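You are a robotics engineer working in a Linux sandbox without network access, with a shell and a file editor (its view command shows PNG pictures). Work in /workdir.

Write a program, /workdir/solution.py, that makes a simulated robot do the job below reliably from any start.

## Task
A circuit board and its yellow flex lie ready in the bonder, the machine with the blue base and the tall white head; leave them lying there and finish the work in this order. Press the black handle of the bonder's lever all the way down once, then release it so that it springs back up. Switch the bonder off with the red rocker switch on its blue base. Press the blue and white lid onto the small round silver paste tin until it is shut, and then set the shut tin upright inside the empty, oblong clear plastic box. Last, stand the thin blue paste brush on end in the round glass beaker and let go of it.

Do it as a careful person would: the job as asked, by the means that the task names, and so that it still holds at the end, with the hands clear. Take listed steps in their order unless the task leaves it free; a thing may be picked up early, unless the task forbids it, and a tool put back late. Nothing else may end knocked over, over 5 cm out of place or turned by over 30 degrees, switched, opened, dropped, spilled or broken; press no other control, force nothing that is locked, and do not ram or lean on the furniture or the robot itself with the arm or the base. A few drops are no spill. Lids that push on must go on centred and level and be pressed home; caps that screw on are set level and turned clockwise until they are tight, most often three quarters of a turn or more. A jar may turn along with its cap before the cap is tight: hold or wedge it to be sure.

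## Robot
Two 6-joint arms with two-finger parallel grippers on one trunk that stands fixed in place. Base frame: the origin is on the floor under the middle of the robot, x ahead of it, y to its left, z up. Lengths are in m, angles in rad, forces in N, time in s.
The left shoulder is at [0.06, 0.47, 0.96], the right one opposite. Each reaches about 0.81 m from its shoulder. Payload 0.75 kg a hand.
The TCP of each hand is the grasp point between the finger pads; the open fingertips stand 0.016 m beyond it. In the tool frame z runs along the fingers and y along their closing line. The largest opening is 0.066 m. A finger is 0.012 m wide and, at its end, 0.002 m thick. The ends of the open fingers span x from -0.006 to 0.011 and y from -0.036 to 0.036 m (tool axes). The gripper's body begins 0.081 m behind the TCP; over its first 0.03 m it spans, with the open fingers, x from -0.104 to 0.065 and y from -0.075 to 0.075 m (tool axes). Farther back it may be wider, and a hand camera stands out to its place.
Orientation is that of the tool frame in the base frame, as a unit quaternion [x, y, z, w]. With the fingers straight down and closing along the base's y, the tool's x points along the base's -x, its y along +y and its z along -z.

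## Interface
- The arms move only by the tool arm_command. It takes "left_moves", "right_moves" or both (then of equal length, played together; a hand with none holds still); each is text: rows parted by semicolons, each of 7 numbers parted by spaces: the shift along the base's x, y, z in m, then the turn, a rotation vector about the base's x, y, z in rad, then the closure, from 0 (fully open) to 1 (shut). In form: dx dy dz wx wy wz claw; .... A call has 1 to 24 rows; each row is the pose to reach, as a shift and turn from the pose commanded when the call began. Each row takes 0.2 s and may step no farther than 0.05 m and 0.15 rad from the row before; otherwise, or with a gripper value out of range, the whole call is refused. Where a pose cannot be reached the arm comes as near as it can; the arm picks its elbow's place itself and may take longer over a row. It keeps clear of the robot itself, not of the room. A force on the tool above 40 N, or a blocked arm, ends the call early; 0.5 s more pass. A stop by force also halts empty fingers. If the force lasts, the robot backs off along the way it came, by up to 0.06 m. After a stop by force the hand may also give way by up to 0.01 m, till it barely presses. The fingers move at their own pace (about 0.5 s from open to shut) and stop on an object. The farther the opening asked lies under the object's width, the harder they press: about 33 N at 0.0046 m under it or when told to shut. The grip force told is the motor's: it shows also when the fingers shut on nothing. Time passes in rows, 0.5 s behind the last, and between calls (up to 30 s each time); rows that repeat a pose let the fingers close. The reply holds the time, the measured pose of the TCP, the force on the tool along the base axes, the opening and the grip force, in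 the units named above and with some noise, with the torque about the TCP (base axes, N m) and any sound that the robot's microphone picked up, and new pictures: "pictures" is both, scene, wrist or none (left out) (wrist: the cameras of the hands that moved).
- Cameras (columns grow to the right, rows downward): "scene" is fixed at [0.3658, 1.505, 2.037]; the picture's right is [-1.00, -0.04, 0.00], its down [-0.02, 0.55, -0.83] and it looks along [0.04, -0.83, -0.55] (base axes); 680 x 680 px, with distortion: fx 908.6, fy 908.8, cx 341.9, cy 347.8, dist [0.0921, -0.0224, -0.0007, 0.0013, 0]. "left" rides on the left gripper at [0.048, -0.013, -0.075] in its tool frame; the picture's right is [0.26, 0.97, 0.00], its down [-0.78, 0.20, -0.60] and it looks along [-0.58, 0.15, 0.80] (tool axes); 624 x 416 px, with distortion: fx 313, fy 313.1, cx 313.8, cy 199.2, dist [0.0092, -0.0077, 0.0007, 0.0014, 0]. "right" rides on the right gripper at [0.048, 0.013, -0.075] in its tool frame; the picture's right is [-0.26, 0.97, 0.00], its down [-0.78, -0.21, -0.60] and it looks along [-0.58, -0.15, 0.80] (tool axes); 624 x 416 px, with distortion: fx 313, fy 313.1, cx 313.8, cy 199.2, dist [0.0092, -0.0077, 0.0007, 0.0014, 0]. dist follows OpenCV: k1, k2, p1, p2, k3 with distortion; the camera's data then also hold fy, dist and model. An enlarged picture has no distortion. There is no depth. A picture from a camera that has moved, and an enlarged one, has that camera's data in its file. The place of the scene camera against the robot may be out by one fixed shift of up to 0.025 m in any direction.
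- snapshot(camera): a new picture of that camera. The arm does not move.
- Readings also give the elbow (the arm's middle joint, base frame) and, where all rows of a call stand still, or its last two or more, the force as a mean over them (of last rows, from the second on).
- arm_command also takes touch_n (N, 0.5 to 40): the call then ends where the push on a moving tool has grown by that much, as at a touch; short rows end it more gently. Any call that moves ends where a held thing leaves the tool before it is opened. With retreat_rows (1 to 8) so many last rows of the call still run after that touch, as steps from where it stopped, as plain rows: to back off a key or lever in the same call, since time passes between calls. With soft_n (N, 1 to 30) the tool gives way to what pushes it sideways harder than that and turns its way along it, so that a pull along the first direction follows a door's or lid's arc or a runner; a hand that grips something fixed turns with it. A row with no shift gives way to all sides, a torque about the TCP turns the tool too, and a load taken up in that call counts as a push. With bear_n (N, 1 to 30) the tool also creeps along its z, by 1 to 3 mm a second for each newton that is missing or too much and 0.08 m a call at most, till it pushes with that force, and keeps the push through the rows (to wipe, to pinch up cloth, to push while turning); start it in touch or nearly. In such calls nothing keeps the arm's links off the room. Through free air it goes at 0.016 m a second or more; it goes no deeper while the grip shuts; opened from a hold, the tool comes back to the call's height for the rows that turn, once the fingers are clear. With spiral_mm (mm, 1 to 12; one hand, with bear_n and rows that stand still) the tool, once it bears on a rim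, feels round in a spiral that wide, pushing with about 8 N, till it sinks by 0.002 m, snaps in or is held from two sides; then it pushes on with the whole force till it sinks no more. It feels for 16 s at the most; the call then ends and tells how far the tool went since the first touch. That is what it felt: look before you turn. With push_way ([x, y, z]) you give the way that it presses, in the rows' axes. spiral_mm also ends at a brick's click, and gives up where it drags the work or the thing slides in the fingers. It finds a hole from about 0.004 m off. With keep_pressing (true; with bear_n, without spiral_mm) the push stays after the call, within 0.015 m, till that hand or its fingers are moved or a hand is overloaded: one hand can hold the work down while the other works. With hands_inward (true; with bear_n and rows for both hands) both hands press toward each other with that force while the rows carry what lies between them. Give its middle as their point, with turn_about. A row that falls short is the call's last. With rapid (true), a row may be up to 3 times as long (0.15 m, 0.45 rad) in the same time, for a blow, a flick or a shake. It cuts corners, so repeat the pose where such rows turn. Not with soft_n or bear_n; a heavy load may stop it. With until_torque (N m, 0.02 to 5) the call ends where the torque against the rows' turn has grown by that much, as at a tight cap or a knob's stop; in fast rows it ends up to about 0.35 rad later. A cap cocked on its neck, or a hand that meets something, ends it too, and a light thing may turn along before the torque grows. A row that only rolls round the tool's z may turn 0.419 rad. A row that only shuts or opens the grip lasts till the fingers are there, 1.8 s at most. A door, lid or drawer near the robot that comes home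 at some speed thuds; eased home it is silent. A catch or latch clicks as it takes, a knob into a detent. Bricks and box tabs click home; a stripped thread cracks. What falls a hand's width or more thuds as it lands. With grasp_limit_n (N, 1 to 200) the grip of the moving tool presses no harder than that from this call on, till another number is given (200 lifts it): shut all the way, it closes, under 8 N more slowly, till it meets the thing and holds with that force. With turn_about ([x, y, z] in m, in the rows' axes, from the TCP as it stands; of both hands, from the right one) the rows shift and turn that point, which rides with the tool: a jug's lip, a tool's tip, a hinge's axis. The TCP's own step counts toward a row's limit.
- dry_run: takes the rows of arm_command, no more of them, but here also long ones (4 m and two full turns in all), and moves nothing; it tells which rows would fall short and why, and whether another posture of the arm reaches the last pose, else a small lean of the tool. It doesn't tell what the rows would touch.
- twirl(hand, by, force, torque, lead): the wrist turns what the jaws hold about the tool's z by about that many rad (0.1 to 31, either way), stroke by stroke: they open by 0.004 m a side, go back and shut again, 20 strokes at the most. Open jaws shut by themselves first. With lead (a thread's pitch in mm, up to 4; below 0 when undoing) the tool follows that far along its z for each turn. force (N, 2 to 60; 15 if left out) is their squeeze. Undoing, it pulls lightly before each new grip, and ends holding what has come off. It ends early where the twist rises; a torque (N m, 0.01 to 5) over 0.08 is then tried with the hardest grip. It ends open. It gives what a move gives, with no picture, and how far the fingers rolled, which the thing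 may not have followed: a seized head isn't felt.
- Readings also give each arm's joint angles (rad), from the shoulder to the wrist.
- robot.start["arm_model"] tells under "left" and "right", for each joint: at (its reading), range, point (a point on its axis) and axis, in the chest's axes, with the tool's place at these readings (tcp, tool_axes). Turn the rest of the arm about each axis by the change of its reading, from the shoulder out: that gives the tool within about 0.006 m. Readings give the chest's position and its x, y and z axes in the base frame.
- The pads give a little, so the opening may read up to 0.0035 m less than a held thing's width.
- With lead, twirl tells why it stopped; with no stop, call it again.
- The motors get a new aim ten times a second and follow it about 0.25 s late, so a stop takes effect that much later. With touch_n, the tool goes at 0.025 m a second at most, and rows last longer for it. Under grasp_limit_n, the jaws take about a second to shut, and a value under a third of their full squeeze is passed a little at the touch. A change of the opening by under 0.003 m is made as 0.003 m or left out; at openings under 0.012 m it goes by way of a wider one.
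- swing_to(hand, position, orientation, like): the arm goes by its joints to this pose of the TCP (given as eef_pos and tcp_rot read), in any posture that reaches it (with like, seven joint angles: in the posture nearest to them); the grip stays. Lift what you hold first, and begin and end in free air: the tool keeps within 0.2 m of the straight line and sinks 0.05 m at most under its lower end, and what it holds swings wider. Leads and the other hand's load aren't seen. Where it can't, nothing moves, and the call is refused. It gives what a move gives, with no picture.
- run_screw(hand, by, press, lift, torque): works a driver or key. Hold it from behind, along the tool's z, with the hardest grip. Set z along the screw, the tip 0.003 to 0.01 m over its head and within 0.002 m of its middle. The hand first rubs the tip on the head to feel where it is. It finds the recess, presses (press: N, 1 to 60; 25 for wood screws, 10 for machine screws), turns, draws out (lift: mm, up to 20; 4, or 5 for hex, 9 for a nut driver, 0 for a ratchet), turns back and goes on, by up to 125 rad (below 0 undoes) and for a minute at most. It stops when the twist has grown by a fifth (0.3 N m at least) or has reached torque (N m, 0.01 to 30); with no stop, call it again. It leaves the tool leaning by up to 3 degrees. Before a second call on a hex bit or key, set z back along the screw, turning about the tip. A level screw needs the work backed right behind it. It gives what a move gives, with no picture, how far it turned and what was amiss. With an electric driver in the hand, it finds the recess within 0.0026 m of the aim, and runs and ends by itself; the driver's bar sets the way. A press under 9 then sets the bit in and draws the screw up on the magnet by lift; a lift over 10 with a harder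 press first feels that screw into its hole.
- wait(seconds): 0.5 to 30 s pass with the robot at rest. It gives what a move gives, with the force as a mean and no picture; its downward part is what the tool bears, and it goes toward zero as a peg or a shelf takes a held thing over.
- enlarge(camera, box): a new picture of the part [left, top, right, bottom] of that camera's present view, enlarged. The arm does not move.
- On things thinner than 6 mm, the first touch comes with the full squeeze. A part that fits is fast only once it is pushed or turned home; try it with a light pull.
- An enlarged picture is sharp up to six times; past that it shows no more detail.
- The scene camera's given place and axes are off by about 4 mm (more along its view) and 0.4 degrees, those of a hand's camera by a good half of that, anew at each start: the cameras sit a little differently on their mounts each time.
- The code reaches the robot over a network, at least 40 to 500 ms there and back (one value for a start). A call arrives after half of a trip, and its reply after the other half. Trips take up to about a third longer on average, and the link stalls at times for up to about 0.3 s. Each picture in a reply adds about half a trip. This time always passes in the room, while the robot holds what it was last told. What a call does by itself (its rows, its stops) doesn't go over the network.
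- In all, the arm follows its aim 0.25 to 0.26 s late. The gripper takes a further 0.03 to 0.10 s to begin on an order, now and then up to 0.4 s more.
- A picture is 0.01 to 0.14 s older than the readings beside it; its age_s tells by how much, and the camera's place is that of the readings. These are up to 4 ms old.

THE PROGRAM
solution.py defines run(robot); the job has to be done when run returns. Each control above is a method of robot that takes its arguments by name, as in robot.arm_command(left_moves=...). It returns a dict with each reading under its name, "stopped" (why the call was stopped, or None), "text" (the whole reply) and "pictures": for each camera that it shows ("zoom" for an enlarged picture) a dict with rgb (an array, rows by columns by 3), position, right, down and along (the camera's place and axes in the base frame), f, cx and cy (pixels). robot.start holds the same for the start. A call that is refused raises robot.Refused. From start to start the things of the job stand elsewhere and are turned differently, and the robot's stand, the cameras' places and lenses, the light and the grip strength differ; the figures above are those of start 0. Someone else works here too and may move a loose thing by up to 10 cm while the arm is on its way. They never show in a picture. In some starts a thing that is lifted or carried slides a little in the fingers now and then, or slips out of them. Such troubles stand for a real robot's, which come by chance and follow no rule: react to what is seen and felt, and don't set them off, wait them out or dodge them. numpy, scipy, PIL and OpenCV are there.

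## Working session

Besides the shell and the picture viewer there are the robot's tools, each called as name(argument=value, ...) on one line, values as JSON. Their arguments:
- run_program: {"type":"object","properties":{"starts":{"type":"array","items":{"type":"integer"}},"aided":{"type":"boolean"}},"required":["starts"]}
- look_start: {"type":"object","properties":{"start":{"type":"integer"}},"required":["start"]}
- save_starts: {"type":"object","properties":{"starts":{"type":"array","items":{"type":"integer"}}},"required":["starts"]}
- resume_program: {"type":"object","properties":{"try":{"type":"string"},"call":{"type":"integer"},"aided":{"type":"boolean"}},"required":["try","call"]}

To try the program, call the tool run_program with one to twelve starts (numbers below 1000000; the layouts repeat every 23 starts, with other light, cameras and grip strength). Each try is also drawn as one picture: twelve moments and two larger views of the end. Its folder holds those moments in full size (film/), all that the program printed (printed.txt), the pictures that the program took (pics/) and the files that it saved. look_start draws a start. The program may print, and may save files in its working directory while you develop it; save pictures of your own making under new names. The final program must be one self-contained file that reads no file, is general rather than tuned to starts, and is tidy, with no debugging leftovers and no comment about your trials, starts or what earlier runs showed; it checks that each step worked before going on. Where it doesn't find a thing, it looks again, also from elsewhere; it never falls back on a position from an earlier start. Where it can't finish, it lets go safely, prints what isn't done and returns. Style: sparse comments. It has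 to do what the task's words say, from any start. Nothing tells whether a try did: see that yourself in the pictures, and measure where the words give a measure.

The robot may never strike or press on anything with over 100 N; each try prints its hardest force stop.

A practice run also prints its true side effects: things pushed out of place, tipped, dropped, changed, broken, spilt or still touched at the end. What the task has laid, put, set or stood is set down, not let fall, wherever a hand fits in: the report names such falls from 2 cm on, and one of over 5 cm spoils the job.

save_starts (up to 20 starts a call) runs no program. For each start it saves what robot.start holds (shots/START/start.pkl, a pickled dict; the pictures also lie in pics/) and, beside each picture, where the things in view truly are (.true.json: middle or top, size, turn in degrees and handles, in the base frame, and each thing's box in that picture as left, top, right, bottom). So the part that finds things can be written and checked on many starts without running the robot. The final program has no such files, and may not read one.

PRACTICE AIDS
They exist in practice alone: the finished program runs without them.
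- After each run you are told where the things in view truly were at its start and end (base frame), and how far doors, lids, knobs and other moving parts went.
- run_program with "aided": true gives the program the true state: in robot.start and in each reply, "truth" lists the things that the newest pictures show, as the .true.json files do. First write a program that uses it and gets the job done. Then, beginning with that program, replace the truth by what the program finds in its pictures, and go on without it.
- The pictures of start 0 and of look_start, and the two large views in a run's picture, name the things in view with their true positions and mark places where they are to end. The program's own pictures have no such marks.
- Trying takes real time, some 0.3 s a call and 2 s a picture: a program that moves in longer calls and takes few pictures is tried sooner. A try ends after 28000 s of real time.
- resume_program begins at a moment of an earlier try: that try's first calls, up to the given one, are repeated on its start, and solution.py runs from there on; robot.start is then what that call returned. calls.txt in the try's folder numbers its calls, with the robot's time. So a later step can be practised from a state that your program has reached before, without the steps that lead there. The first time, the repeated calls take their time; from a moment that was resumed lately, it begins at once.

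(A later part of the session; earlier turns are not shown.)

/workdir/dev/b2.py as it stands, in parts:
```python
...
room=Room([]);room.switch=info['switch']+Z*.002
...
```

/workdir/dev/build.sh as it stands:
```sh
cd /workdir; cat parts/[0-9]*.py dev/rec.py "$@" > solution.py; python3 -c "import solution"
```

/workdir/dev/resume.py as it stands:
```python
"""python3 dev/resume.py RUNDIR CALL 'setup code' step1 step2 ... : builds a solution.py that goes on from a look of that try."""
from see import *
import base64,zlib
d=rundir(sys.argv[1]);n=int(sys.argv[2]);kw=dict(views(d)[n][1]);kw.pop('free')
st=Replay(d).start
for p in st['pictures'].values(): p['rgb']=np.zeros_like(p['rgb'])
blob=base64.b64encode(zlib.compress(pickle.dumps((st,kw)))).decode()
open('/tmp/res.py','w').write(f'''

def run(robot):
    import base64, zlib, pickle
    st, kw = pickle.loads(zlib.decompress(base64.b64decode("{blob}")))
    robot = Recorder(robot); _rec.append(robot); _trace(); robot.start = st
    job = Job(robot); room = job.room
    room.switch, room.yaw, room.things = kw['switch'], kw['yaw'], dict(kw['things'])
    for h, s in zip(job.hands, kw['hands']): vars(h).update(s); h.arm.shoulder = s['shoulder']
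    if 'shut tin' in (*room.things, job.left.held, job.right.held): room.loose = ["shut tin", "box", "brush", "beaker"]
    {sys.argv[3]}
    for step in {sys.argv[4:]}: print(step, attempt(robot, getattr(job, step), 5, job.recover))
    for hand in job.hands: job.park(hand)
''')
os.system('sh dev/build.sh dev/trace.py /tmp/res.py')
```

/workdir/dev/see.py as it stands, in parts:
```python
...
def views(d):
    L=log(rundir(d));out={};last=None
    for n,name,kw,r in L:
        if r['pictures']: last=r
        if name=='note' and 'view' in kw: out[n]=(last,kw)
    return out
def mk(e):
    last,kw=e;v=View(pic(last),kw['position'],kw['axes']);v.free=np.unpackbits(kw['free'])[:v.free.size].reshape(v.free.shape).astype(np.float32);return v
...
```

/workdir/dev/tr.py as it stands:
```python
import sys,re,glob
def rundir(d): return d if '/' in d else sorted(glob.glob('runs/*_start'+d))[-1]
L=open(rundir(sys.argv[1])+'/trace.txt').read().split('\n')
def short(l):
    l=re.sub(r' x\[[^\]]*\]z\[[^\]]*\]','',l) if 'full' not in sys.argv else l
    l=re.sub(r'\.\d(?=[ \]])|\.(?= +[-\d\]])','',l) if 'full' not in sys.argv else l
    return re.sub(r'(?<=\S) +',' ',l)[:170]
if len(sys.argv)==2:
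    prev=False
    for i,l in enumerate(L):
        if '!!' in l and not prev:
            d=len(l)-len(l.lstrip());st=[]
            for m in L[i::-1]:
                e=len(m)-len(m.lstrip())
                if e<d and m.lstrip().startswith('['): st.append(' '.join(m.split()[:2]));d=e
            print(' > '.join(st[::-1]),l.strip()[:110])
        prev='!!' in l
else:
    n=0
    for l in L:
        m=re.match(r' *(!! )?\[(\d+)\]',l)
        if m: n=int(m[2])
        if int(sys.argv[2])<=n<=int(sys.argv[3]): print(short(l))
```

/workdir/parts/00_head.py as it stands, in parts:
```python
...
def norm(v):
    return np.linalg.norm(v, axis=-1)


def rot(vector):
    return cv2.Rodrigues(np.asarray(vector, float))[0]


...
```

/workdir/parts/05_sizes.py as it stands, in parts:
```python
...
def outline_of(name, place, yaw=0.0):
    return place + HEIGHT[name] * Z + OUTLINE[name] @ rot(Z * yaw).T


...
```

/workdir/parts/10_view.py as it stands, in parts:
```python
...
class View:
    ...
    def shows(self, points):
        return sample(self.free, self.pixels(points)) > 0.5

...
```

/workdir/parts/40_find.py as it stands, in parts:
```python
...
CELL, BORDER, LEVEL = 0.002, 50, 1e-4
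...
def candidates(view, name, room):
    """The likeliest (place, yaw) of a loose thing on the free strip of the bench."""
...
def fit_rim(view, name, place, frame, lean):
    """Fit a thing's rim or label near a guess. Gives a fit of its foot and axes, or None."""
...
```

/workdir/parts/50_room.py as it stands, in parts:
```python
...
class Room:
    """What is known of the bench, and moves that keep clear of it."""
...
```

```bash
cd /workdir/dev; cd ..; PYTHONPATH=$PYTHONPATH:dev python3 dev/resume.py 248 139 'job.tin_carried = job.tin_under_way = True; job.left.line(job.left.p - 0.04 * Z, job.left.axes); job.left.grip(OPEN); job.left.grip(0.0); attempt(robot, job.recover, 3)' box_tin; tail -12 solution.py | cut -c1-200
```

```text
def run(robot):
    import base64, zlib, pickle
    st, kw = pickle.loads(zlib.decompress(base64.b64decode("eJzt1nl8VOW9MPAACWDVqtVSxKVoUXMRkF2Uez0IlqAREFTqHkMyYRJDEjMTQRbFBYG+Yys6bqhUtC607vUqWHoPrVorLqWgUrSigq0iiChad7xnZpIYJAXfv+77fu73+8lncs55tt/z
    robot = Recorder(robot); _rec.append(robot); _trace(); robot.start = st
    job = Job(robot); room = job.room
    room.switch, room.yaw, room.things = kw['switch'], kw['yaw'], dict(kw['things'])
    for h, s in zip(job.hands, kw['hands']): vars(h).update(s); h.arm.shoulder = s['shoulder']
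    if 'shut tin' in (*room.things, job.left.held, job.right.held): room.loose = ["shut tin", "box", "brush", "beaker"]
    job.tin_carried = job.tin_under_way = True; job.left.line(job.left.p - 0.04 * Z, job.left.axes); job.left.grip(OPEN); job.left.grip(0.0); attempt(robot, job.recover, 3)
    for step in ['box_tin']: print(step, attempt(robot, getattr(job, step), 5, job.recover))
    for hand in job.hands: job.park(hand)
```

resume_program(try="019_start248", call=139)

```text
start 248: the program ran to its end; ended at 294 s after 39 calls; force stops 0; side effects: none; picture: runs/020_start248/film.png
truly, at the start (base frame, m): bonder lever middle [0.588, 0.215, 1.205], turned to -0.0 degrees (shut 0.0, open 62.0); bonder heater switch middle [0.575, 0.49, 0.906], turned to 9.0 degrees (shut -9.0, open 9.0); bonding paste tin middle [0.394, 0.071, 0.858], turned -7.0 degrees; chip box top [0.396, 0.312, 0.854], turned -142.0 degrees; paste brush middle [0.444, -0.053, 0.855], turned -174.0 degrees; lab beaker middle [0.391, -0.199, 0.897], turned -116.0 degrees; lidded parts box middle [0.396, 0.312, 0.88], turned -142.0 degrees; heat tape roll middle [0.39, 0.66, 0.855], turned -90.0 degrees; test button middle [0.606, -0.375, 0.894], slid to -0.0 (shut 0.0, open 0.003); bonder head middle [0.66, 0.3, 1.021], slid to 0.0 (shut 0.0, open 0.043); clear tape roll middle [0.39, 0.78, 0.856], turned -90.0 degrees; preheater dial middle [0.561, -0.7, 0.884], turned to 0.0 degrees (shut 0.0, open 270.0); driver flex middle [0.642, 0.313, 0.913], turned -90.0 degrees; job card middle [0.4, -0.78, 0.85], turned -87.0 degrees
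truly, at the end (base frame, m): bonder lever middle [0.588, 0.215, 1.205], turned to -0.0 degrees (shut 0.0, open 62.0); bonder heater switch middle [0.575, 0.49, 0.906], turned to -9.0 degrees (shut -9.0, open 9.0); chip box top [0.396, 0.312, 0.854], turned -142.0 degrees; paste brush middle [0.444, -0.053, 0.855], turned -174.0 degrees; lab beaker middle [0.391, -0.199, 0.897], turned -116.0 degrees; lidded parts box middle [0.396, 0.312, 0.88], turned -142.0 degrees; paste tin lid middle [0.396, 0.312, 0.869], turned -93.0 degrees; heat tape roll middle [0.39, 0.66, 0.855], turned -90.0 degrees; test button middle [0.606, -0.375, 0.894], slid to -0.0 (shut 0.0, open 0.003); bonder head middle [0.66, 0.3, 1.021], slid to 0.0 (shut 0.0, open 0.043); clear tape roll middle [0.39, 0.78, 0.856], turned -90.0 degrees; preheater dial middle [0.561, -0.7, 0.884], turned to 0.0 degrees (shut 0.0, open 270.0); driver flex middle [0.642, 0.313, 0.913], turned -90.0 degrees
truly, parts that move: bonder lever turns from 0 (shut) to 62 (open) degrees: -0 at the start, -0 to 62 on the way, -0 at the end; bonder heater switch turns from -9 (shut) to 9 (open) degrees: 9 at the start, -9 to 9 on the way, -9 at the end; test button slides from 0 (shut) to 3 (open) mm: -0 at the start, -0 to -0 on the way, -0 at the end; bonder head slides from 0 (shut) to 43 (open) mm: 0 at the start, 0 to 43 on the way, 0 at the end; preheater dial turns from 0 (shut) to 270 (open) degrees: 0 at the start, 0 to 0 on the way, 0 at the end; tester power switch turns from -9 (shut) to 9 (open) degrees: -9 at the start, -9 to -9 on the way, -9 at the end; tester lid turns from 0 (shut) to 100 (open) degrees: 100 at the start, 100 to 100 on the way, 100 at the end; middle of the flex turns from 0 (shut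) to 80 (open) degrees: 0 at the start, 0 to 0 on the way, 0 at the end
Trouble: the shut tin is not in the fingers
box_tin True
```

```bash
cd /workdir; cut -c1-150 runs/020_start248/trace.txt | grep -v examine | head -70; mkdir -p resumed; mv runs/020_start248 resumed/
PYTHONPATH=$PYTHONPATH:dev python3 dev/resume.py 248 132 'job.tin_carried = True; room.things["box"] = (room.things["box"][0] + [0.0, -0.08, 0], room.things["box"][1]); room.things["beaker"] = (room.things["beaker"][0] + [0.0, -0.08, 0], 0.0)' box_tin
```

```text
[3] recover
 [3] forget_load left
 !! [3] Trouble('the shut tin is not in the fingers')
[3] recover
[3] box_tin
 [3] find box
  [3] travel left q-0.40,-0.31,1.95,-0.19,1.34,0.88
  [5] survey . box
   -> (shut tin box)
  [5] inspect left box
    -> ([393.4 313.  848.6] 0.644)
   -> ([393.4 313.  848.6] 0.644)
  -> ([393.4 313.  848.6] 0.644)
 [6] find shut tin
  [6] travel left q-0.41,-0.30,2.06,-0.20,1.22,0.91
  [8] survey . shut tin
   -> (shut tin box)
  [8] inspect left shut tin
    -> ([390.6 311.2 852.5] -0.928)
   -> ([390.6 311.2 852.5] -0.928)
  -> ([390.6 311.2 852.5] -0.928)
 [9] tin_in_box
  -> True
 [9] fetch shut tin .
  [9] find_missing
  [9] find shut tin
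   [9] travel left q-0.40,-0.30,2.06,-0.21,1.22,0.92
   [11] survey . shut tin
    -> (shut tin box)
   [11] inspect left shut tin
     -> ([390.6 311.4 852.6] -0.928)
    -> ([390.6 311.4 852.6] -0.928)
   -> ([390.6 311.4 852.6] -0.928)
  [12] pick left shut tin ([ 4.5  0.  21. ] x[-100.    0.    0.]z[   0.    0. -100.]) (([390.6 311.4 887.6] x[ 54.  -84.1   0. ]z[  0.   0. 100.]) ([3
   [13] travel left q-0.47,0.15,1.89,0.00,1.10,0.53
   [15] survey .
    -> (shut tin box)
   [15] inspect left shut tin 0.200
     -> ([390.2 311.8 853. ] -0.928)
    -> ([390.2 311.8 853. ] -0.928)
   [17] inspect left shut tin 0.200
     -> ([390.  312.1 852.9] -0.928)
    -> ([390.  312.1 852.9] -0.928)
   [19] inspect left shut tin 0.200
     -> ([389.8 312.  853.3] -0.928)
    -> ([389.8 312.  853.3] -0.928)
   [21] inspect left shut tin 0.200
     -> ([390.2 312.  853.2] -0.928)
    -> ([390.2 312.  853.2] -0.928)
   [23] lift left 0.070
    -> None held ([389.7 310.8 922.1] x[ 53.9 -84.3  -0.2]z[  0.1  -0.2 100. ]) hold [ 4.4  0.1 19.5] 0.0542 click
   -> None held ([389.7 310.8 922.1] x[ 53.9 -84.3  -0.2]z[  0.1  -0.2 100. ]) hold [ 4.4  0.1 19.5] 0.0542 click
  -> left
 [24] remeasure left
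  -> None held ([390.2 310.7 922.2] x[ 53.9 -84.3   0.1]z[  0.2   0.3 100. ]) hold [ 4.1 -0.4 19.4] 0.0542 click
 [26] bring left box .
  [26] carry left (([393.6 313.1 925.4] x[ 60.1 -80.    0. ]z[  0.   0. 100.]) ([393.6 313.1 850.4] x[ 60.1 -80.    0. ]z[  0.   0. 100.]))
   [26] travel left q-0.46,0.11,1.83,0.00,1.21,0.47
    -> None held ([393.8 312.4 924.2] x[ 60.  -80.   -0.6]z[  0.2  -0.5 100. ]) hold [ 4.1 -0.4 19.4] 0.0542 click
   -> None held ([393.8 312.4 924.2] x[ 60.  -80.   -0.6]z[  0.2  -0.5 100. ]) hold [ 4.1 -0.4 19.4] 0.0542 click
  [27] still_there left box 0.150 0.025
   [27] inspect left box 0.150
     -> ([393.5 313.4 847.1] 0.641) held ([393.8 312.4 924.2] x[ 60.  -80.   -0.6]z[  0.2  -0.5 100. ]) hold [ 4.1 -0.4 19.4] 0.0542 click
    -> ([393.5 313.4 847.1] 0.641) held ([393.8 312.4 924.2] x[ 60.  -80.   -0.6]z[  0.2  -0.5 100. ]) hold [ 4.1 -0.4 19.4] 0.0542 click
   -> True held ([393.8 312.4 924.2] x[ 60.  -80.   -0.6]z[  0.2  -0.5 100. ]) hold [ 4.1 -0.4 19.4] 0.0542 click
  -> (([393.5 313.4 926.1] x[ 59.8 -80.1   0. ]z[  0.   0. 100.]) ([393.5 313.4 851.1] x[ 59.8 -80.1   0. ]z[  0.   0. 100.])) held ([393.8 312.4 924.
 [28] line_up left [393.5 313.4 926.1] x[ 59.8 -80.1   0. ]z[  0.   0. 100.] 0.002
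  [28] remeasure left
   -> None held ([393.7 312.4 924.2] x[ 60.  -80.   -0.6]z[  0.3  -0.6 100. ]) hold [ 4.1 -0.4 19.4] 0.0542 click
  -> None held ([393.7 312.4 924.2] x[ 60.  -80.   -0.6]z[  0.3  -0.6 100. ]) hold [ 4.1 -0.4 19.4] 0.0542 click
```

resume_program(try="019_start248", call=132)

```text
start 248: the program ran to its end; ended at 346 s after 75 calls; force stops 0; side effects: none; picture: runs/021_start248/film.png
truly, at the start (base frame, m): bonder lever middle [0.588, 0.215, 1.205], turned to -0.0 degrees (shut 0.0, open 62.0); bonder heater switch middle [0.575, 0.49, 0.906], turned to 9.0 degrees (shut -9.0, open 9.0); bonding paste tin middle [0.394, 0.071, 0.858], turned -7.0 degrees; chip box top [0.396, 0.312, 0.854], turned -142.0 degrees; paste brush middle [0.444, -0.053, 0.855], turned -174.0 degrees; lab beaker middle [0.391, -0.199, 0.897], turned -116.0 degrees; lidded parts box middle [0.396, 0.312, 0.88], turned -142.0 degrees; heat tape roll middle [0.39, 0.66, 0.855], turned -90.0 degrees; test button middle [0.606, -0.375, 0.894], slid to -0.0 (shut 0.0, open 0.003); bonder head middle [0.66, 0.3, 1.021], slid to 0.0 (shut 0.0, open 0.043); clear tape roll middle [0.39, 0.78, 0.856], turned -90.0 degrees; preheater dial middle [0.561, -0.7, 0.884], turned to 0.0 degrees (shut 0.0, open 270.0); driver flex middle [0.642, 0.313, 0.913], turned -90.0 degrees; job card middle [0.4, -0.78, 0.85], turned -87.0 degrees
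truly, at the end (base frame, m): bonder lever middle [0.588, 0.215, 1.205], turned to -0.0 degrees (shut 0.0, open 62.0); bonder heater switch middle [0.575, 0.49, 0.906], turned to -9.0 degrees (shut -9.0, open 9.0); chip box top [0.397, 0.312, 0.854], turned -142.0 degrees; paste brush middle [0.444, -0.053, 0.855], turned -174.0 degrees; lab beaker middle [0.391, -0.199, 0.897], turned -116.0 degrees; lidded parts box middle [0.397, 0.312, 0.88], turned -142.0 degrees; paste tin lid middle [0.398, 0.311, 0.869], turned -100.0 degrees; heat tape roll middle [0.39, 0.66, 0.855], turned -90.0 degrees; test button middle [0.606, -0.375, 0.894], slid to -0.0 (shut 0.0, open 0.003); bonder head middle [0.66, 0.3, 1.021], slid to 0.0 (shut 0.0, open 0.043); clear tape roll middle [0.39, 0.78, 0.856], turned -90.0 degrees; preheater dial middle [0.561, -0.7, 0.884], turned to 0.0 degrees (shut 0.0, open 270.0)
truly, parts that move: bonder lever turns from 0 (shut) to 62 (open) degrees: -0 at the start, -0 to 62 on the way, -0 at the end; bonder heater switch turns from -9 (shut) to 9 (open) degrees: 9 at the start, -9 to 9 on the way, -9 at the end; test button slides from 0 (shut) to 3 (open) mm: -0 at the start, -0 to -0 on the way, -0 at the end; bonder head slides from 0 (shut) to 43 (open) mm: 0 at the start, 0 to 43 on the way, 0 at the end; preheater dial turns from 0 (shut) to 270 (open) degrees: 0 at the start, 0 to 0 on the way, 0 at the end; tester power switch turns from -9 (shut) to 9 (open) degrees: -9 at the start, -9 to -9 on the way, -9 at the end; tester lid turns from 0 (shut) to 100 (open) degrees: 100 at the start, 100 to 100 on the way, 100 at the end; middle of the flex turns from 0 (shut) to 80 (open) degrees: 0 at the start, 0 to 0 on the way, 0 at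 the end
Trouble: the box is not where it was
box_tin True
```

```bash
cd /workdir; python3 dev/tr.py 248 0 100 | grep -v "examine\|->" | cut -c1-120 | head -60; mv runs/021_start248 resumed/
```

```text
[0] box_tin
 [0] fetch shut tin .
  [0] find_missing
 [0] remeasure left
 [2] bring left box .
  [2] carry left (([390 252 911]) ([390 252 836]))
   [2] travel left q-0.60,0.21,1.73,-0.00,1.20,0.32
  [3] still_there left box 0.150 0.025
   [3] inspect left box 0.150
    !! [4] Trouble('the box is not where it was')
  [5] survey .
  [5] look_past_load left box .
   [5] travel left q-0.64,-0.09,2.16,0.00,1.08,0.76
   [7] survey .
   [7] travel left q-0.48,-0.17,2.21,0.00,1.10,-0.08
   [9] survey .
   [9] travel left q-0.95,0.20,1.78,0.00,1.16,-0.21
   [11] survey .
   !! [11] Trouble('the box is not where it was')
  !! [11] Trouble('the box is not where it was')
 !! [11] Trouble('the box is not where it was')
[11] recover
 [11] put_aside left
  [11] carry left (([393 159 884 ]) ([393 159 849 ]))
   [11] travel left q-0.76,0.43,1.49,-0.00,1.22,0.05
  [12] set_down left ([393 159 849 ])
   [17] let_go left 0.040
    [17] forget_load left
[19] box_tin
 [19] find box
  [20] travel left q-0.58,-0.02,1.61,0.00,1.55,0.66
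  [22] survey . box
  [22] travel left q-0.58,-0.03,1.59,-0.00,1.58,0.67
  [24] survey . box
  [24] travel left q-0.54,0.04,1.65,0.00,1.45,0.94
  [26] survey . box
  [26] travel left q-0.52,0.03,1.64,-0.00,1.48,0.95
  [28] survey . box
  [28] travel left q-0.36,-0.17,1.80,-0.22,1.39,1.06
  [30] survey . box
  [30] travel left q-0.35,-0.18,1.78,-0.22,1.42,1.07
  [32] survey . box
  [32] travel left q0.09,-0.26,1.97,0.00,1.42,0.45
  [34] survey . box
  [34] travel left q0.08,-0.16,1.98,0.00,1.31,0.44
  [36] survey . box
  [36] travel left q-0.20,-0.26,1.94,-0.13,1.25,0.57
  [38] survey . box
  [38] inspect left box
  [39] travel left q-0.19,-0.35,2.19,-0.49,1.10,1.24
  [41] survey . box
  [41] inspect left box
 [42] find shut tin
  [42] travel left q-0.52,-0.14,2.02,-0.50,1.05,1.24
  [44] survey . shut tin
  [44] inspect left shut tin
 [45] tin_in_box
 [45] fetch shut tin .
  [45] find_missing
  [45] find shut tin
```

```bash
cd /workdir; mv resumed/021_start248 runs/; python3 dev/see.py 248:5,7,9,11,22,26,28,32,36,38; cat parts/40_find.py
```

```text
# ---------------------------------------------------------------- finding things

CELL, BORDER, LEVEL = 0.002, 50, 1e-4
FIELD = np.array([[-0.29, -1.02], [-0.02, 0.1]])
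NUDGES = np.vstack([np.outer([0, 0.008, -0.008], Z), circle(0.01, 6), np.outer([0.016, -0.016], Z), circle(0.02, 12)])
Fit = collections.namedtuple("Fit", "place axes in_view score")


def feature(view, name):
    """An image in which the thing's face, rim or handle is bright."""
    if name in LABELLED:
        return view.chroma(1, 2, 0.7)
    if name == "brush":
        red, _, blue = cv2.split(blur(view.rgb, 0.7))
        lost_in_glare = np.clip((blue - 247) / 5, 0, 1) * np.clip(np.minimum(red - 110, 250 - red) / 100, 0, 0.4)
        return view.chroma(2, 1, 0.7) + lost_in_glare
    if name == "tin":
        return view.chroma(0, 1)
    return np.log(blur(view.rgb[..., 0], 0.7) + 8) if name == "box" else -np.log(blur(view.rgb[..., 1], 0.6) + 8)


def votes(plan, seen, outlines, gap, contrast, ridge):
    """For each of the outlines and each cell of a plan, how much of it shows there as a ridge or a step."""
    def shifted(image, offset):
        return cv2.warpAffine(image, np.c_[np.eye(2), -offset[1::-1] / CELL], image.shape[::-1])

    responses = []
    for outward in circle(gap, 24)[:12 if ridge else 24]:
        inner, outer = shifted(plan, -outward), shifted(plan, outward)
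        rise = plan - np.maximum(inner, outer) if ridge else inner - outer
        response = np.clip(rise / contrast - 0.2, 0, 1) * shifted(seen, outward) * shifted(seen, -outward)
        responses.append((cv2.dilate(response, np.ones((3, 3))) * 3 + response) / 4 if ridge else response)
    rows, columns = np.array(plan.shape) - 2 * BORDER
    totals = np.zeros((len(outlines), rows, columns), np.float32)
    for total, outline in zip(totals, outlines):
        ways = tangents_of(outline)
        bins = np.round(np.arctan2(-ways[:, 0], ways[:, 1]) * 12 / np.pi).astype(int) % len(responses)
        for (i, j), k in zip(np.round(outline[:, :2] / CELL).astype(int) + BORDER, bins):
            total += responses[k][i:i + rows, j:j + columns]
    return totals / len(outlines[0])


def candidates(view, name, room):
    """The likeliest (place, yaw) of a loose thing on the free strip of the bench."""
    xs, ys = (low + (np.arange(2 * (round((high - low) / CELL) + 2 * BORDER)) / 2 - BORDER - 0.25) * CELL
              for low, high in FIELD.T)
    level = [HEIGHT[name] - SWITCH_HEIGHT]
    pixels = view.pixels(room.on_bonder(np.stack(np.meshgrid(xs, ys, level, indexing="ij"), axis=-1)[:, :, 0]))
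    yaws = np.arange(48) * np.pi / 48 if name in ("box", "brush") else np.zeros(1)

    def from_above(image):
        return cv2.resize(sample(image, pixels), None, fx=0.5, fy=0.5, interpolation=cv2.INTER_AREA)

    def tally(kind):
        outline = OUTLINE[kind][::2] * (0.72 if kind == "brush" else 1)
        gap, contrast, ridge = {"lid": (0.0025, 0.3, False), "tin": (0.004, 0.2, False), "box": (0.0055, 0.06, True),
                                "beaker": (0.0035, 0.12, True), "brush": (0.011, 0.25, True)}[kind]
        return votes(from_above(feature(view, kind)), from_above(view.free),
                     [outline @ rot(Z * yaw).T for yaw in yaws], gap, contrast, ridge)

    scores = tally("lid" if name in LABELLED else name)
    best = scores.max(axis=0)
    if name == "tin":
        best -= np.maximum(cv2.dilate(tally("lid")[0], np.ones((7, 7))) - 0.25, 0) * 2
    found = []
    for _ in range(3):
        i, j = np.unravel_index(blur(best, 0.8).argmax(), best.shape)
        if best[i, j] < 0.3:
            break
        place = room.on_bonder(np.r_[FIELD[0] + CELL * np.array([i, j]), -SWITCH_HEIGHT])
        yaw = room.yaw + yaws[scores[:, i, j].argmax()]
        found.append((place + (name == "brush") * heading(yaw) * (BRUSH_END - BRUSH_FERRULE) / 2, yaw))
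        cv2.circle(best, (int(j), int(i)), 20 if name in ("box", "brush") else 10, -1, -1)
    return found


def ridge_response(width, trough=0.0):
    """A bright line of that width; a dark one counts with the weight trough."""
    def response(profiles, step):
        smooth = ndimage.gaussian_filter1d(profiles, max(0.3 * width, 0.7) / step, axis=1)
        k = int(np.clip(1.2 * width / step, 2, 28))
        padded = np.pad(smooth, ((0, 0), (k, k)), mode="edge")
        rises = smooth - np.array([padded[:, :-2 * k], padded[:, 2 * k:]])
        return np.maximum(rises.min(axis=0), -trough * rises.max(axis=0))
    return response


def white_to_blue(profiles, step):
    return np.minimum(falling_edge(profiles[..., 0], step), 4 * falling_edge(profiles[..., 1], step))


def wall_response(widths):
    """The outer of two edges that lie that many pixels apart, with grey inside and green outside."""
    def response(profiles, step):
        def inward(values, pixels):
            places = np.arange(values.shape[1]) - np.reshape(pixels, (-1, 1)) / step
            return ndimage.map_coordinates(values, np.broadcast_arrays(np.arange(len(values))[:, None], places),
                                           order=1, mode="nearest")

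        edges = np.minimum(norm(falling_edge(profiles, step)), 0.6) + 0.01
        grey = ndimage.gaussian_filter1d(profiles[..., 0] - profiles[..., 1], 1 / step, axis=1)
        fall = inward(grey, 1.4 * widths + 2) - inward(grey, -0.4 * widths - 2)
        return np.sqrt(edges * inward(edges, widths)) * np.clip(fall / 0.2, 0, 1)
    return response


def fit_rim(view, name, place, frame, lean):
    """Fit a thing's rim or label near a guess. Gives a fit of its foot and axes, or None."""
    points, tangents = OUTLINE[name], tangents_of(OUTLINE[name])
    centre = place + HEIGHT[name] * frame[:, 2]

    def outline(x, size=1.0):
        turn = (rot(x[3:]) @ frame).T
        return centre + x[:3] + size * points @ turn, tangents @ turn

    scale = view.scale(centre)
    image, width, needed = feature(view, name), 0.0, 0.7
    if name in LABELLED:
        red = blur(view.rgb[..., 0], 0.7)
        white = max(np.percentile(sample(red, view.pixels(outline(np.zeros(6), 0.7)[0])), 70), 20)
        image, least, response = np.dstack([red / white, image]), 0.06, white_to_blue
    elif name == "tin" and TIN_WALL * scale < 4:
        least, response = 0.05, falling_edge
    elif name == "tin":
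        outer, inner = (view.pixels(outline(np.zeros(6), size)[0]) for size in (1, 1 - TIN_WALL / TIN_RADIUS))
        widths = np.abs(np.sum((outer - inner) * tangents_of(outer)[:, ::-1] * [1, -1], axis=1))
        image, least, response = np.log(blur(view.rgb, 0.7) + 6), 0.025, wall_response(widths)
        width = 1.3 * TIN_WALL * scale + 1
    elif name == "box":
        width = 0.004 * scale
        least, response = 0.02, ridge_response(width)
    else:
        width = 0.0018 * scale
        trough, needed = (0.6, 0.5) if width > 3 else (0.0, 0.6)
        least, response = 0.06, ridge_response(width, trough)
    reaches = [max(reach * scale, floor) + 1.2 * width for reach, floor in ((0.006, 5), (0.0027, 4), (0.0007, 3))]
    spread = np.array([0.01, 0.01, 0.01, lean, lean, 0.1 if name == "box" else LEVEL])
    x, confirmed, visible = fit_outline(view, image, outline, np.zeros(6), spread, reaches, least, response)
    if confirmed < max(0.15, needed * visible, min(0.3, 0.85 * visible)):
        return None
    if name == "tin":
        inside, outside = (sample(view.chroma(2, 1), view.pixels(outline(x, size)[0])) for size in (0.9, 1.1))
        if np.median(outside - inside) > 0.25:
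            return None
    frame = rot(x[3:]) @ frame
    return Fit(centre + x[:3] - HEIGHT[name] * frame[:, 2], frame, visible, confirmed / visible)


def fit_brush(view, middle, axis, normal, turn=0.12):
    """Fit the brush in a plane near a guess. Gives a fit of its middle and its one axis, or None."""
    along, across = np.arange(-75, 76) * 0.002, np.arange(-45, 46) * 0.001
    handle, _, bristles = parts = [(along > low) & (along < high) for low, high in itertools.pairwise(
        (-BRUSH_END, BRUSH_FERRULE, BRUSH_BRISTLES, BRUSH_END - 0.007))]
    colours = np.dstack([feature(view, "brush") / 0.2, view.chroma(0, 1, 0.7) / 0.2, view.chroma(0, 2, 0.7) / 0.5])
    fits = []
    for angle in np.arange(-turn, turn, 0.015):
        way = rot(normal * angle) @ axis
        points = middle + along[:, None, None] * way + across[:, None] * np.cross(normal, way)
        pixels = view.pixels(points)
        strip, seen = sample(colours, pixels), sample(view.free, pixels)
        ridge = np.clip(strip - np.maximum(np.roll(strip, 12, 1), np.roll(strip, -12, 1)), 0, 1) * seen[..., None]
        evidence = ridge + ndimage.gaussian_filter1d(ridge, 3, axis=1) - 0.6 * seen[..., None]
        score = sum(ndimage.correlate1d(evidence[..., k], part * 1.0, axis=0, mode="constant")
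                    for k, part in enumerate(parts)) - (along[:, None] / 0.012) ** 2
        i, j = np.unravel_index(score.argmax(), score.shape)
        fits.append((score[i, j], points[i, j], way, np.roll(ridge[:, j], 75 - i, 0) > 0.4, np.roll(seen[:, j], 75 - i)))
    score, middle, axis, shown, seen = max(fits, key=lambda fit: fit[0])
    whole = np.abs(along) < BRUSH_END
    if shown[handle, 0].mean() < max(0.06 if shown[bristles, 2].mean() > 0.5 else 0.2, 0.65 * seen[handle].mean()):
        return None
    return Fit(middle, axis, min(seen[whole].mean(), 0.5 + shown[bristles, 2].mean()), score)


def best_fit(fits, in_view):
    """The best of the fits with that much in view; a clear one ends the search."""
    best = None
    for fit in filter(None, fits):
        if fit.in_view > in_view and (not best or fit.score > best.score):
            best = fit
            if best.score > 0.92:
                break
    return best


def measure(view, name, place, yaw, in_view=0.3, nudges=NUDGES[:1]):
    """The place and yaw of a thing that rests near the guess, or None."""
    if view.shows(outline_of(name, place, yaw)).mean() < 0.8 * in_view:
        return None
    if name == "brush":
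        middle, axis = place + BRUSH_RADIUS * Z, heading(yaw)
        fit = fit_brush(view, middle, axis, Z)
        if fit and (in_view > 0.5 or view.shows(outline_of(name, place, yaw)[-5:]).all()):
            turned = fit_brush(view, middle - (BRUSH_END - BRUSH_FERRULE) * axis, -axis, Z)
            fit = turned if turned and turned.in_view > 0.7 and turned.score > fit.score + 3 else fit
        return (fit.place - BRUSH_RADIUS * Z, bearing(fit.axes)) if fit and fit.in_view > in_view else None
    for lean in (LEVEL, 0.3) if name in LABELLED else (LEVEL,):
        fits = (fit_rim(view, name, place + nudge, rot(Z * yaw), lean) for nudge in nudges)
        fit = best_fit((fit for fit in fits if fit and abs(fit.place[2] - place[2]) < 0.02), in_view)
        if fit:
            return fit.place, bearing(fit.axes[:, 0])
    return None


def fit_handle(view, centre, yaw):
    """The middle of the lever's handle if it is near the guess, or None."""
    ring = circle(HANDLE_RADIUS, 24) @ rot(X * np.pi / 2)
    ends = np.vstack([ring + HANDLE_HALF * Y, ring - HANDLE_HALF * Y]) @ rot(Z * yaw).T
    hull = cv2.convexHull(view.pixels(centre + ends).astype(np.float32), clockwise=True, returnPoints=False)
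    points = evenly(ends[hull[:, 0]], 90)
    reaches = np.maximum(np.array([0.014, 0.005, 0.002]) * view.scale(centre), 3)
    x, confirmed, _ = fit_outline(view, -np.log(blur(view.rgb.mean(axis=2), 1) + 12),
                                  lambda y: (y + points, tangents_of(points)), centre, np.full(3, 0.006), reaches, 0.08)
    return x if confirmed > 0.6 else None


def switch_spots(view):
    """Pixels of whole red patches that are set in blue, the clearest first."""
    red, blue = view.chroma(0, 1), view.chroma(2, 0) - 2 * np.maximum(0.22 - view.chroma(2, 1), 0)
    mask = ((red > 0.5) & (view.chroma(1, 2) < 0.35) & (view.rgb[..., 0] > 30)).astype(np.uint8)
    _, _, stats, centres = cv2.connectedComponentsWithStats(cv2.morphologyEx(mask, cv2.MORPH_CLOSE, np.ones((5, 5))))
    spots = []
    for area, centre in zip(stats[1:, 4], centres[1:]):
        around = centre + circle(1.25 * np.sqrt(area) + 2, 24)[:, :2]
        share = np.mean(sample(blue, around) > 0.5)
        if area >= 20 and share > 0.5 and sample(view.free, around).min() > 0.5:
            spots.append((share, centre))
    return [centre for _, centre in sorted(spots, key=lambda spot: -spot[0])]


def switch_marks(view, switch):
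    """The places of the O and the I on the rocker, as if they lay level with its middle, or None."""
    steps = np.arange(-110, 111) * 0.0002
    grid = switch + steps[:, None, None] * X + steps[:, None] * Y
    redness = sample(view.chroma(0, 1), view.pixels(grid))
    red = (redness > max(0.3, 0.5 * np.percentile(redness, 96))).astype(np.uint8)
    count, labels, stats, _ = cv2.connectedComponentsWithStats(red)
    if count < 2:
        return None
    rocker = np.zeros_like(red)
    cv2.fillConvexPoly(rocker, cv2.convexHull(cv2.findNonZero(np.uint8(labels == 1 + stats[1:, 4].argmax()))), 1)
    labels, count = ndimage.label(ndimage.binary_fill_holes(cv2.erode(rocker, np.ones((5, 5))) > red))
    marks = sorted((labels == k for k in range(1, count + 1)), key=lambda mark: -mark.sum())[:2]
    places = [grid[mark].mean(axis=0) for mark in marks]
    return places if count > 1 and 0.007 < norm(places[0] - places[1]) < 0.022 else None


def bonder_yaw(views, switch):
    """The turn of the line where the blue base stands on the green bench."""
    yaws = np.radians(np.arange(-60, 60, 0.25))
    grid = np.stack(np.meshgrid(BASE_FRONT + np.arange(-15, 21) * 0.002, np.linspace(-0.41, 0.03, 45),
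                                [-SWITCH_HEIGHT], indexing="ij"), axis=-1)[:, :, 0]
    points, scores = switch + np.array([grid @ rot(Z * yaw).T for yaw in yaws]), 0
    for view in views:
        pixels = view.pixels(points)
        green = np.clip(np.minimum(0.25 - view.chroma(2, 1), view.chroma(1, 0) - 0.15) / 0.1, 0, 1)
        bench, seen = sample(green, pixels), sample(view.free, pixels)
        scores = scores + ((bench[:, :-3] - bench[:, 3:]) * seen[:, :-3] * seen[:, 3:]).sum(axis=2)
    return yaws[blur(scores, 1).max(axis=1).argmax()]


def locate_switch(views, within):
    """The point where most of the views agree on seeing the switch, or None."""
    sights = [(view.position, view.rays(spot)) for view in views for spot in switch_spots(view)[:2]]
    origins, rays = np.reshape(sights, (-1, 2, 3)).transpose(1, 0, 2)
    across = np.eye(3) - rays[:, :, None] * rays[:, None]

    def meet(chosen):
        return np.linalg.solve(across[chosen].sum(axis=0), np.einsum("nij,nj->i", across[chosen], origins[chosen]))

    groups = [norm(np.einsum("nij,nj->ni", across, meet([i, j]) - origins)) < within
              for i, j in itertools.combinations(range(len(rays)), 2)
              if norm(np.cross(rays[i], rays[j])) > 0.2 and norm(origins[i] - origins[j]) > 0.03]
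    best = max(groups, key=np.sum, default=np.zeros(0))
    return meet(best) if best.sum() > 1 else None
```

View /workdir/view/a.png

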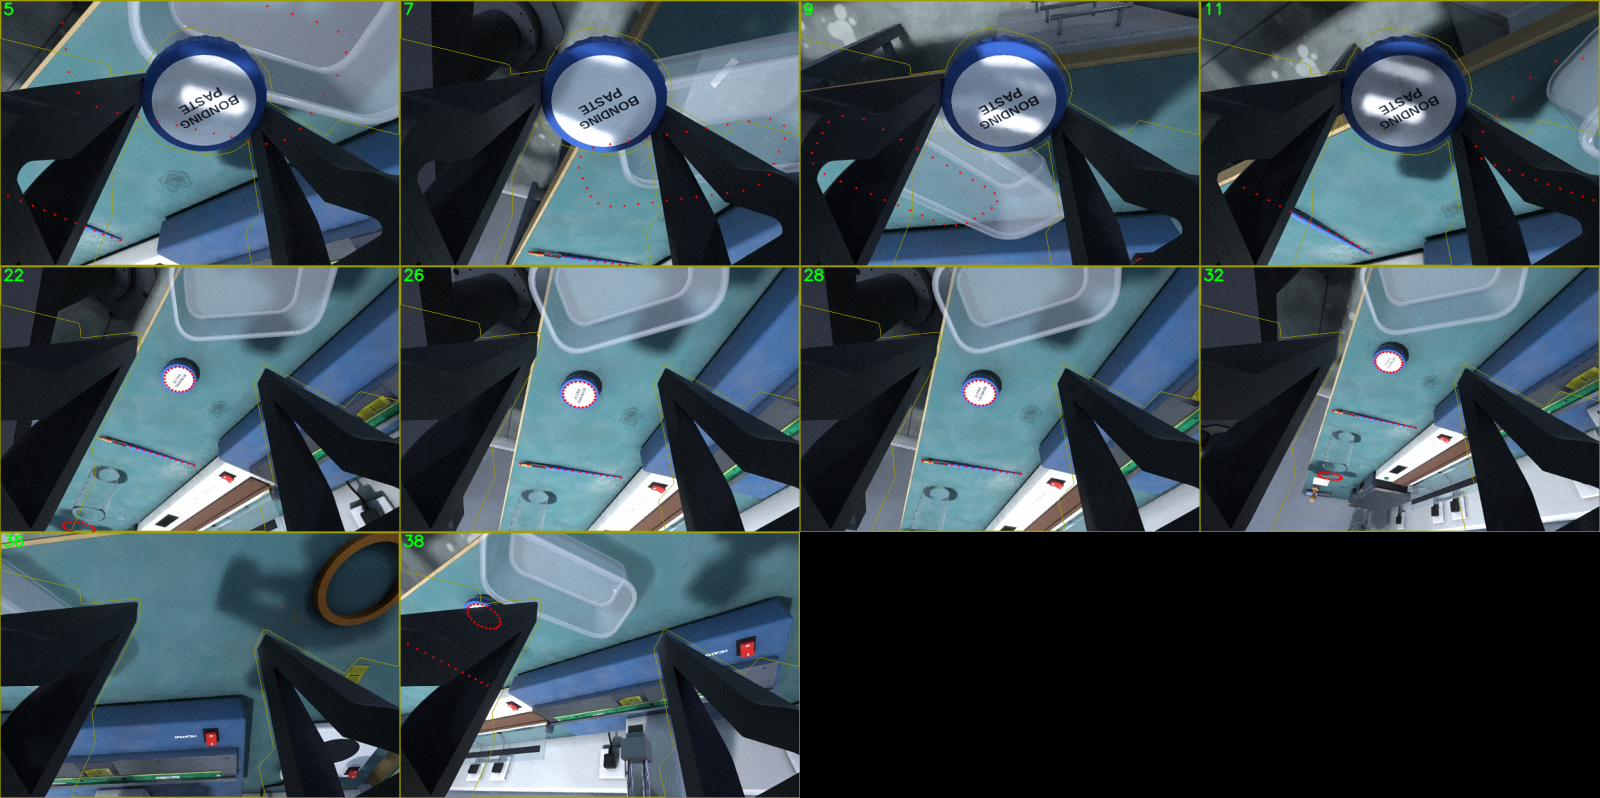

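```bash
cd /workdir; cat dev/see.py; cat dev/t_chart.py; cat parts/10_view.py
```

```text
import glob,time
exec(''.join(open(f).read() for f in sorted(glob.glob('parts/[0-9]*.py'))))
from util import *
def rundir(d): return d if '/' in d else sorted(glob.glob('runs/*_start'+d))[-1]
def views(d):
    L=log(rundir(d));out={};last=None
    for n,name,kw,r in L:
        if r['pictures']: last=r
        if name=='note' and 'view' in kw: out[n]=(last,kw)
    return out
def mk(e):
    last,kw=e;v=View(pic(last),kw['position'],kw['axes']);v.free=np.unpackbits(kw['free'])[:v.free.size].reshape(v.free.shape).astype(np.float32);return v
def state(d,e):
    kw=e[1];w=Job(Replay(rundir(d)));w.room.switch,w.room.yaw,w.room.things=kw['switch'],kw['yaw'],dict(kw['things'])
    for h,s in zip(w.hands,kw['hands']): vars(h).update(s);h.arm.shoulder=s['shoulder']
    return w
def draw(im,v,P,col):
    for p in np.clip(v.pixels(P),-999,9999): cv2.circle(im,(int(p[0]*16),int(p[1]*16)),20,col,-1,cv2.LINE_AA,4)
def show(d,ns,cols=3,w=500):
    V=views(d);ims=[]
    for n in ns:
        if n not in V: continue
        v=mk(V[n]);im=v.rgb[...,::-1].astype(np.uint8).copy()
        cv2.drawContours(im,cv2.findContours((v.free<.5).astype(np.uint8),cv2.RETR_LIST,cv2.CHAIN_APPROX_NONE)[0],-1,(0,160,160),1)
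        for k,(p,y) in V[n][1]['things'].items(): draw(im,v,outline_of(k,p,y)[::3],(0,0,255))
        cv2.putText(im,str(n),(5,22),0,.8,(0,255,0),2);ims.append(im)
    return ims
if __name__=='__main__':
    ims=[]
    for a in sys.argv[1:]:
        d,r=a.split(':');ims+=show(d,[n for x in r.split(',') for n in range(int(x.split('-')[0]),int(x.split('-')[-1])+1)])
    mont(ims,4 if len(ims)>6 else 3,w=400 if len(ims)>6 else 500)
from see import *
for d in sorted(glob.glob(sys.argv[1]))[eval('np.s_[%s]'%sys.argv[2])]:
    w=Job(Replay(d));t=time.time()
    try: w.get_bearings()
    except Done as e: print(d,'done',e); continue
    V=views(d);first={}
    tr=open(d+'/trace.txt').read()
    import re
    out=''
    for k in w.room.loose:
        m=re.search(r'examine \w+ %s [\d.]+\n\s*-> \(\[([^\]]*)\]'%k,tr)
        later=np.array([float(x) for x in m[1].split()]) if m else None
        out+=f' {k} '+('MISSING' if k not in w.room.things else '?' if later is None else '%.0f'%norm(w.room.things[k][0]*1000-later))
    print(d[5:],out,'%.0fs'%(time.time()-t),flush=True)


# ---------------------------------------------------------------- pictures

def blur(image, sigma):
    return cv2.GaussianBlur(np.asarray(image, np.float32), (0, 0), sigma)


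def sample(image, pixels):
    grid = np.clip(pixels, -1e4, 1e4).astype(np.float32)
    values = cv2.remap(image, grid.reshape(len(grid), -1, 2), None, cv2.INTER_LINEAR,
                       borderMode=cv2.BORDER_REPLICATE)
    return values.reshape(pixels.shape[:-1] + image.shape[2:])


def camera_axes(picture):
    u, _, vt = np.linalg.svd(np.array([picture[k] for k in ("right", "down", "along")], float).T)
    return u @ vt


class View:
    """A picture with the place of its camera and a mask of what the robot itself hides."""

    def __init__(self, picture, position, axes):
        self.rgb = np.asarray(picture["rgb"], np.float32)
        self.position, self.axes = np.array(position, float), axes
        self.size = np.array(self.rgb.shape[1::-1])
        self.focal = np.array([picture["f"], picture.get("fy", picture["f"])], float)
        self.middle = np.array([picture["cx"], picture["cy"]], float)
        self.dist = np.array(picture.get("dist", np.zeros(5)), float)
        self.free = np.zeros(self.rgb.shape[:2], np.float32)
        self.free[2:-2, 2:-2] = 1

    def distortion(self, n):
        k1, k2, p1, p2, k3 = self.dist
        x, y = n[..., 0], n[..., 1]
        r2 = np.minimum(x * x + y * y, 3)
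        return n * (r2 * (k1 + r2 * (k2 + r2 * k3)))[..., None] + np.stack(
            [2 * p1 * x * y + p2 * (r2 + 2 * x * x), 2 * p2 * x * y + p1 * (r2 + 2 * y * y)], axis=-1)

    def pixels(self, points):
        v = (points - self.position) @ self.axes
        n = v[..., :2] / np.maximum(v[..., 2:], 0.004)
        return (n + self.distortion(n) if self.dist.any() else n) * self.focal + self.middle

    def rays(self, pixels):
        n = seen = (pixels - self.middle) / self.focal
        for _ in range(4):
            n = seen - self.distortion(n)
        return unit(n @ self.axes[:, :2].T + self.axes[:, 2])

    def on_plane(self, pixels, point, normal=Z):
        rays = self.rays(pixels)
        return self.position + rays * ((point - self.position) @ normal / (rays @ normal))[..., None]

    def scale(self, point):
        """Pixels per metre at that point."""
        return self.focal[0] / max((point - self.position) @ self.axes[:, 2], 0.01)

    def hide(self, points, margin=0):
        hull = cv2.convexHull(np.clip(self.pixels(points), -2e4, 2e4).astype(np.int32))
        cv2.fillConvexPoly(self.free, hull, 0)
        cv2.polylines(self.free, [hull], True, 0, 1 + 2 * int(margin))

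    def shows(self, points):
        return sample(self.free, self.pixels(points)) > 0.5

    def frame(self, points):
        """A box of the picture's shape that holds the points with some room to spare."""
        pixels = np.clip(self.pixels(points), 0, self.size)
        size = self.size * np.clip(((np.ptp(pixels, axis=0) * 1.15 + 24) / self.size).max(), 1 / 6, 1)
        corner = np.clip((pixels.min(axis=0) + pixels.max(axis=0) - size) / 2, 0, self.size - size)
        return [int(value) for value in np.r_[corner, corner + size]]

    def chroma(self, first, second, sigma=1.0):
        """Logarithm of the ratio of two colour channels, which shadows change little."""
        return np.log((blur(self.rgb[..., first], sigma) + 4) / (blur(self.rgb[..., second], sigma) + 4))


def falling_edge(profiles, step):
    width = max(1.0 / step, 1.0)
    return -ndimage.gaussian_filter1d(profiles, width, order=1, axis=1) * width * 2.5


def fit_outline(view, image, outline, guess, spread, reaches, least, response=falling_edge):
    """Fit outline(x) -> (points, tangents), bright on its left, to the image.

    Gives x, the share of the outline that was confirmed and the share that is in view.
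    """
    x, confirmed, visible = np.array(guess, float), 0.0, 0.0
    for reach in reaches:
        points, tangents = outline(x)
        pixels = view.pixels(points)
        normals = unit(view.pixels(points + 1e-4 * tangents) - pixels + 1e-12)[:, ::-1] * [-1, 1]
        steps = np.linspace(-reach, reach, 61)
        grid = pixels[:, None] + steps[:, None] * normals[:, None]
        strength = response(sample(image, grid), reach / 30) * (sample(view.free, grid) > 0.5)
        visible = view.shows(points).mean()
        used = (strength.max(axis=1) > least) & view.shows(points)
        if used.sum() < 8:
            return x, 0.0, visible
        edges = (pixels + steps[strength.argmax(axis=1), None] * normals)[used]
        slack = max(reach / 8, 0.5)

        def misses(y):
            return np.sum((view.pixels(outline(y)[0][used]) - edges) * normals[used], axis=1) / slack

        def residuals(y):
            m = misses(y)
            return np.r_[np.sign(m) * np.sqrt(np.log1p(m * m)), (y - guess) / spread]

        x = least_squares(residuals, x, x_scale=spread, max_nfev=15, xtol=1e-5, ftol=1e-4).x
        confirmed = np.sum(np.abs(misses(x)) < 2.5) / len(points)
    return x, confirmed, visible
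```

```bash
cd /workdir; cat > dev/t_half.py <<'E'
from see import *
name=sys.argv[3]
for d in sorted(glob.glob(sys.argv[1]))[eval('np.s_[%s]'%sys.argv[2])]:
    V=views(d);true=[kw['things'][name] for _,kw in V.values() if name in kw['things']][-1]
    for n,e in V.items():
        if 'zoom' in e[0]['pictures']: continue
        v=mk(e);room=Room(());room.switch,room.yaw=e[1]['switch'],e[1]['yaw']
        vis=v.shows(outline_of(name,*true)).mean();out=[]
        for k,(place,yaw) in enumerate(candidates(v,name,room)):
            f=fit_rim(v,name,place,rot(Z*yaw),LEVEL)
            if f and abs(f.place[2]-place[2])<0.02: out.append((k,f.in_view,f.score,norm(f.place-true[0])))
        print(repr((d[5:],n,round(float(vis),2),[tuple(round(float(x),3) for x in o) for o in out])),flush=True)
E
(PYTHONPATH=$PYTHONPATH:dev python3 dev/t_half.py 'runs/0[12][91]_*' '::2' box > /tmp/h0.txt &
PYTHONPATH=$PYTHONPATH:dev python3 dev/t_half.py 'runs/0[12][91]_*' '1::2' box > /tmp/h1.txt; wait); ls -d runs/0[12][91]_* | wc -l
cat > dev/t_half2.py <<'E'
import numpy as np
R=[eval(l) for f in ('/tmp/h0.txt','/tmp/h1.txt') for l in open(f)]
print(len(R))
for th in (0.3,0.4,0.45,0.5,0.6,0.7):
    first=[next((o for o in r[3] if o[1]>th),None) for r in R]
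    e=np.array([o[3] for o in first if o]);print(th,len(e),'<1cm',(e<.01).sum(),'1-2.5',((e>=.01)&(e<.025)).sum(),'>2.5',(e>=.025).sum())
for r in R:
    if r[0].startswith('021') or any(o[1]>.3 and o[3]>.025 for o in r[3]): print(r)
E
python3 dev/t_half2.py | cut -c1-170 | head -80
```

```text
17
384
0.3 60 <1cm 38 1-2.5 14 >2.5 8
0.4 55 <1cm 38 1-2.5 13 >2.5 4
0.45 52 <1cm 37 1-2.5 13 >2.5 2
0.5 48 <1cm 33 1-2.5 13 >2.5 2
0.6 40 <1cm 25 1-2.5 13 >2.5 2
0.7 27 <1cm 18 1-2.5 8 >2.5 1
('011_start0', 395, 0.0, [(2.0, 0.354, 0.853, 0.635)])
('011_start2', 165, 0.0, [(0.0, 0.396, 0.763, 0.441), (1.0, 0.375, 0.889, 0.531)])
('011_start2', 185, 0.0, [(0.0, 0.417, 0.775, 0.423)])
('011_start2', 206, 0.0, [(0.0, 0.406, 0.795, 0.413)])
('019_start240', 158, 0.0, [(1.0, 0.385, 0.784, 0.348)])
('021_start248', 2, 0.0, [])
('021_start248', 5, 0.23, [])
('021_start248', 7, 0.24, [])
('021_start248', 9, 0.57, [(0.0, 0.625, 0.95, 0.009)])
('021_start248', 11, 0.02, [])
('021_start248', 22, 0.6, [(0.0, 0.625, 0.983, 0.002)])
('021_start248', 24, 0.61, [(0.0, 0.625, 0.983, 0.002)])
('021_start248', 26, 0.57, [(0.0, 0.583, 1.0, 0.002)])
('021_start248', 28, 0.59, [(0.0, 0.604, 0.983, 0.001)])
('021_start248', 30, 0.58, [(0.0, 0.583, 0.982, 0.001)])
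('021_start248', 32, 0.59, [(0.0, 0.594, 1.0, 0.002)])
('021_start248', 34, 0.05, [])
('021_start248', 36, 0.0, [])
('021_start248', 38, 0.81, [(0.0, 0.823, 0.987, 0.0)])
('021_start248', 41, 1.0, [(0.0, 1.0, 0.979, 0.001)])
('021_start248', 44, 0.0, [])
('021_start248', 47, 0.0, [])
('021_start248', 51, 0.0, [])
('021_start248', 62, 0.0, [])
('011_start7', 186, 1.0, [(0.0, 0.938, 0.933, 0.007), (1.0, 1.0, 0.75, 0.203)])
('011_start7', 276, 0.0, [(2.0, 0.625, 0.7, 0.518)])
('019_start237', 145, 0.35, [(0.0, 0.396, 0.868, 0.061), (1.0, 0.354, 0.941, 0.001)])
('019_start249', 146, 0.81, [(0.0, 1.0, 0.979, 0.211), (1.0, 1.0, 0.885, 0.157), (2.0, 1.0, 1.0, 0.289)])
('019_start257', 96, 0.47, [(0.0, 0.458, 1.0, 0.003), (1.0, 0.427, 0.707, 0.048)])
('019_start257', 98, 0.45, [(0.0, 0.448, 1.0, 0.001), (1.0, 0.417, 0.725, 0.053)])
```

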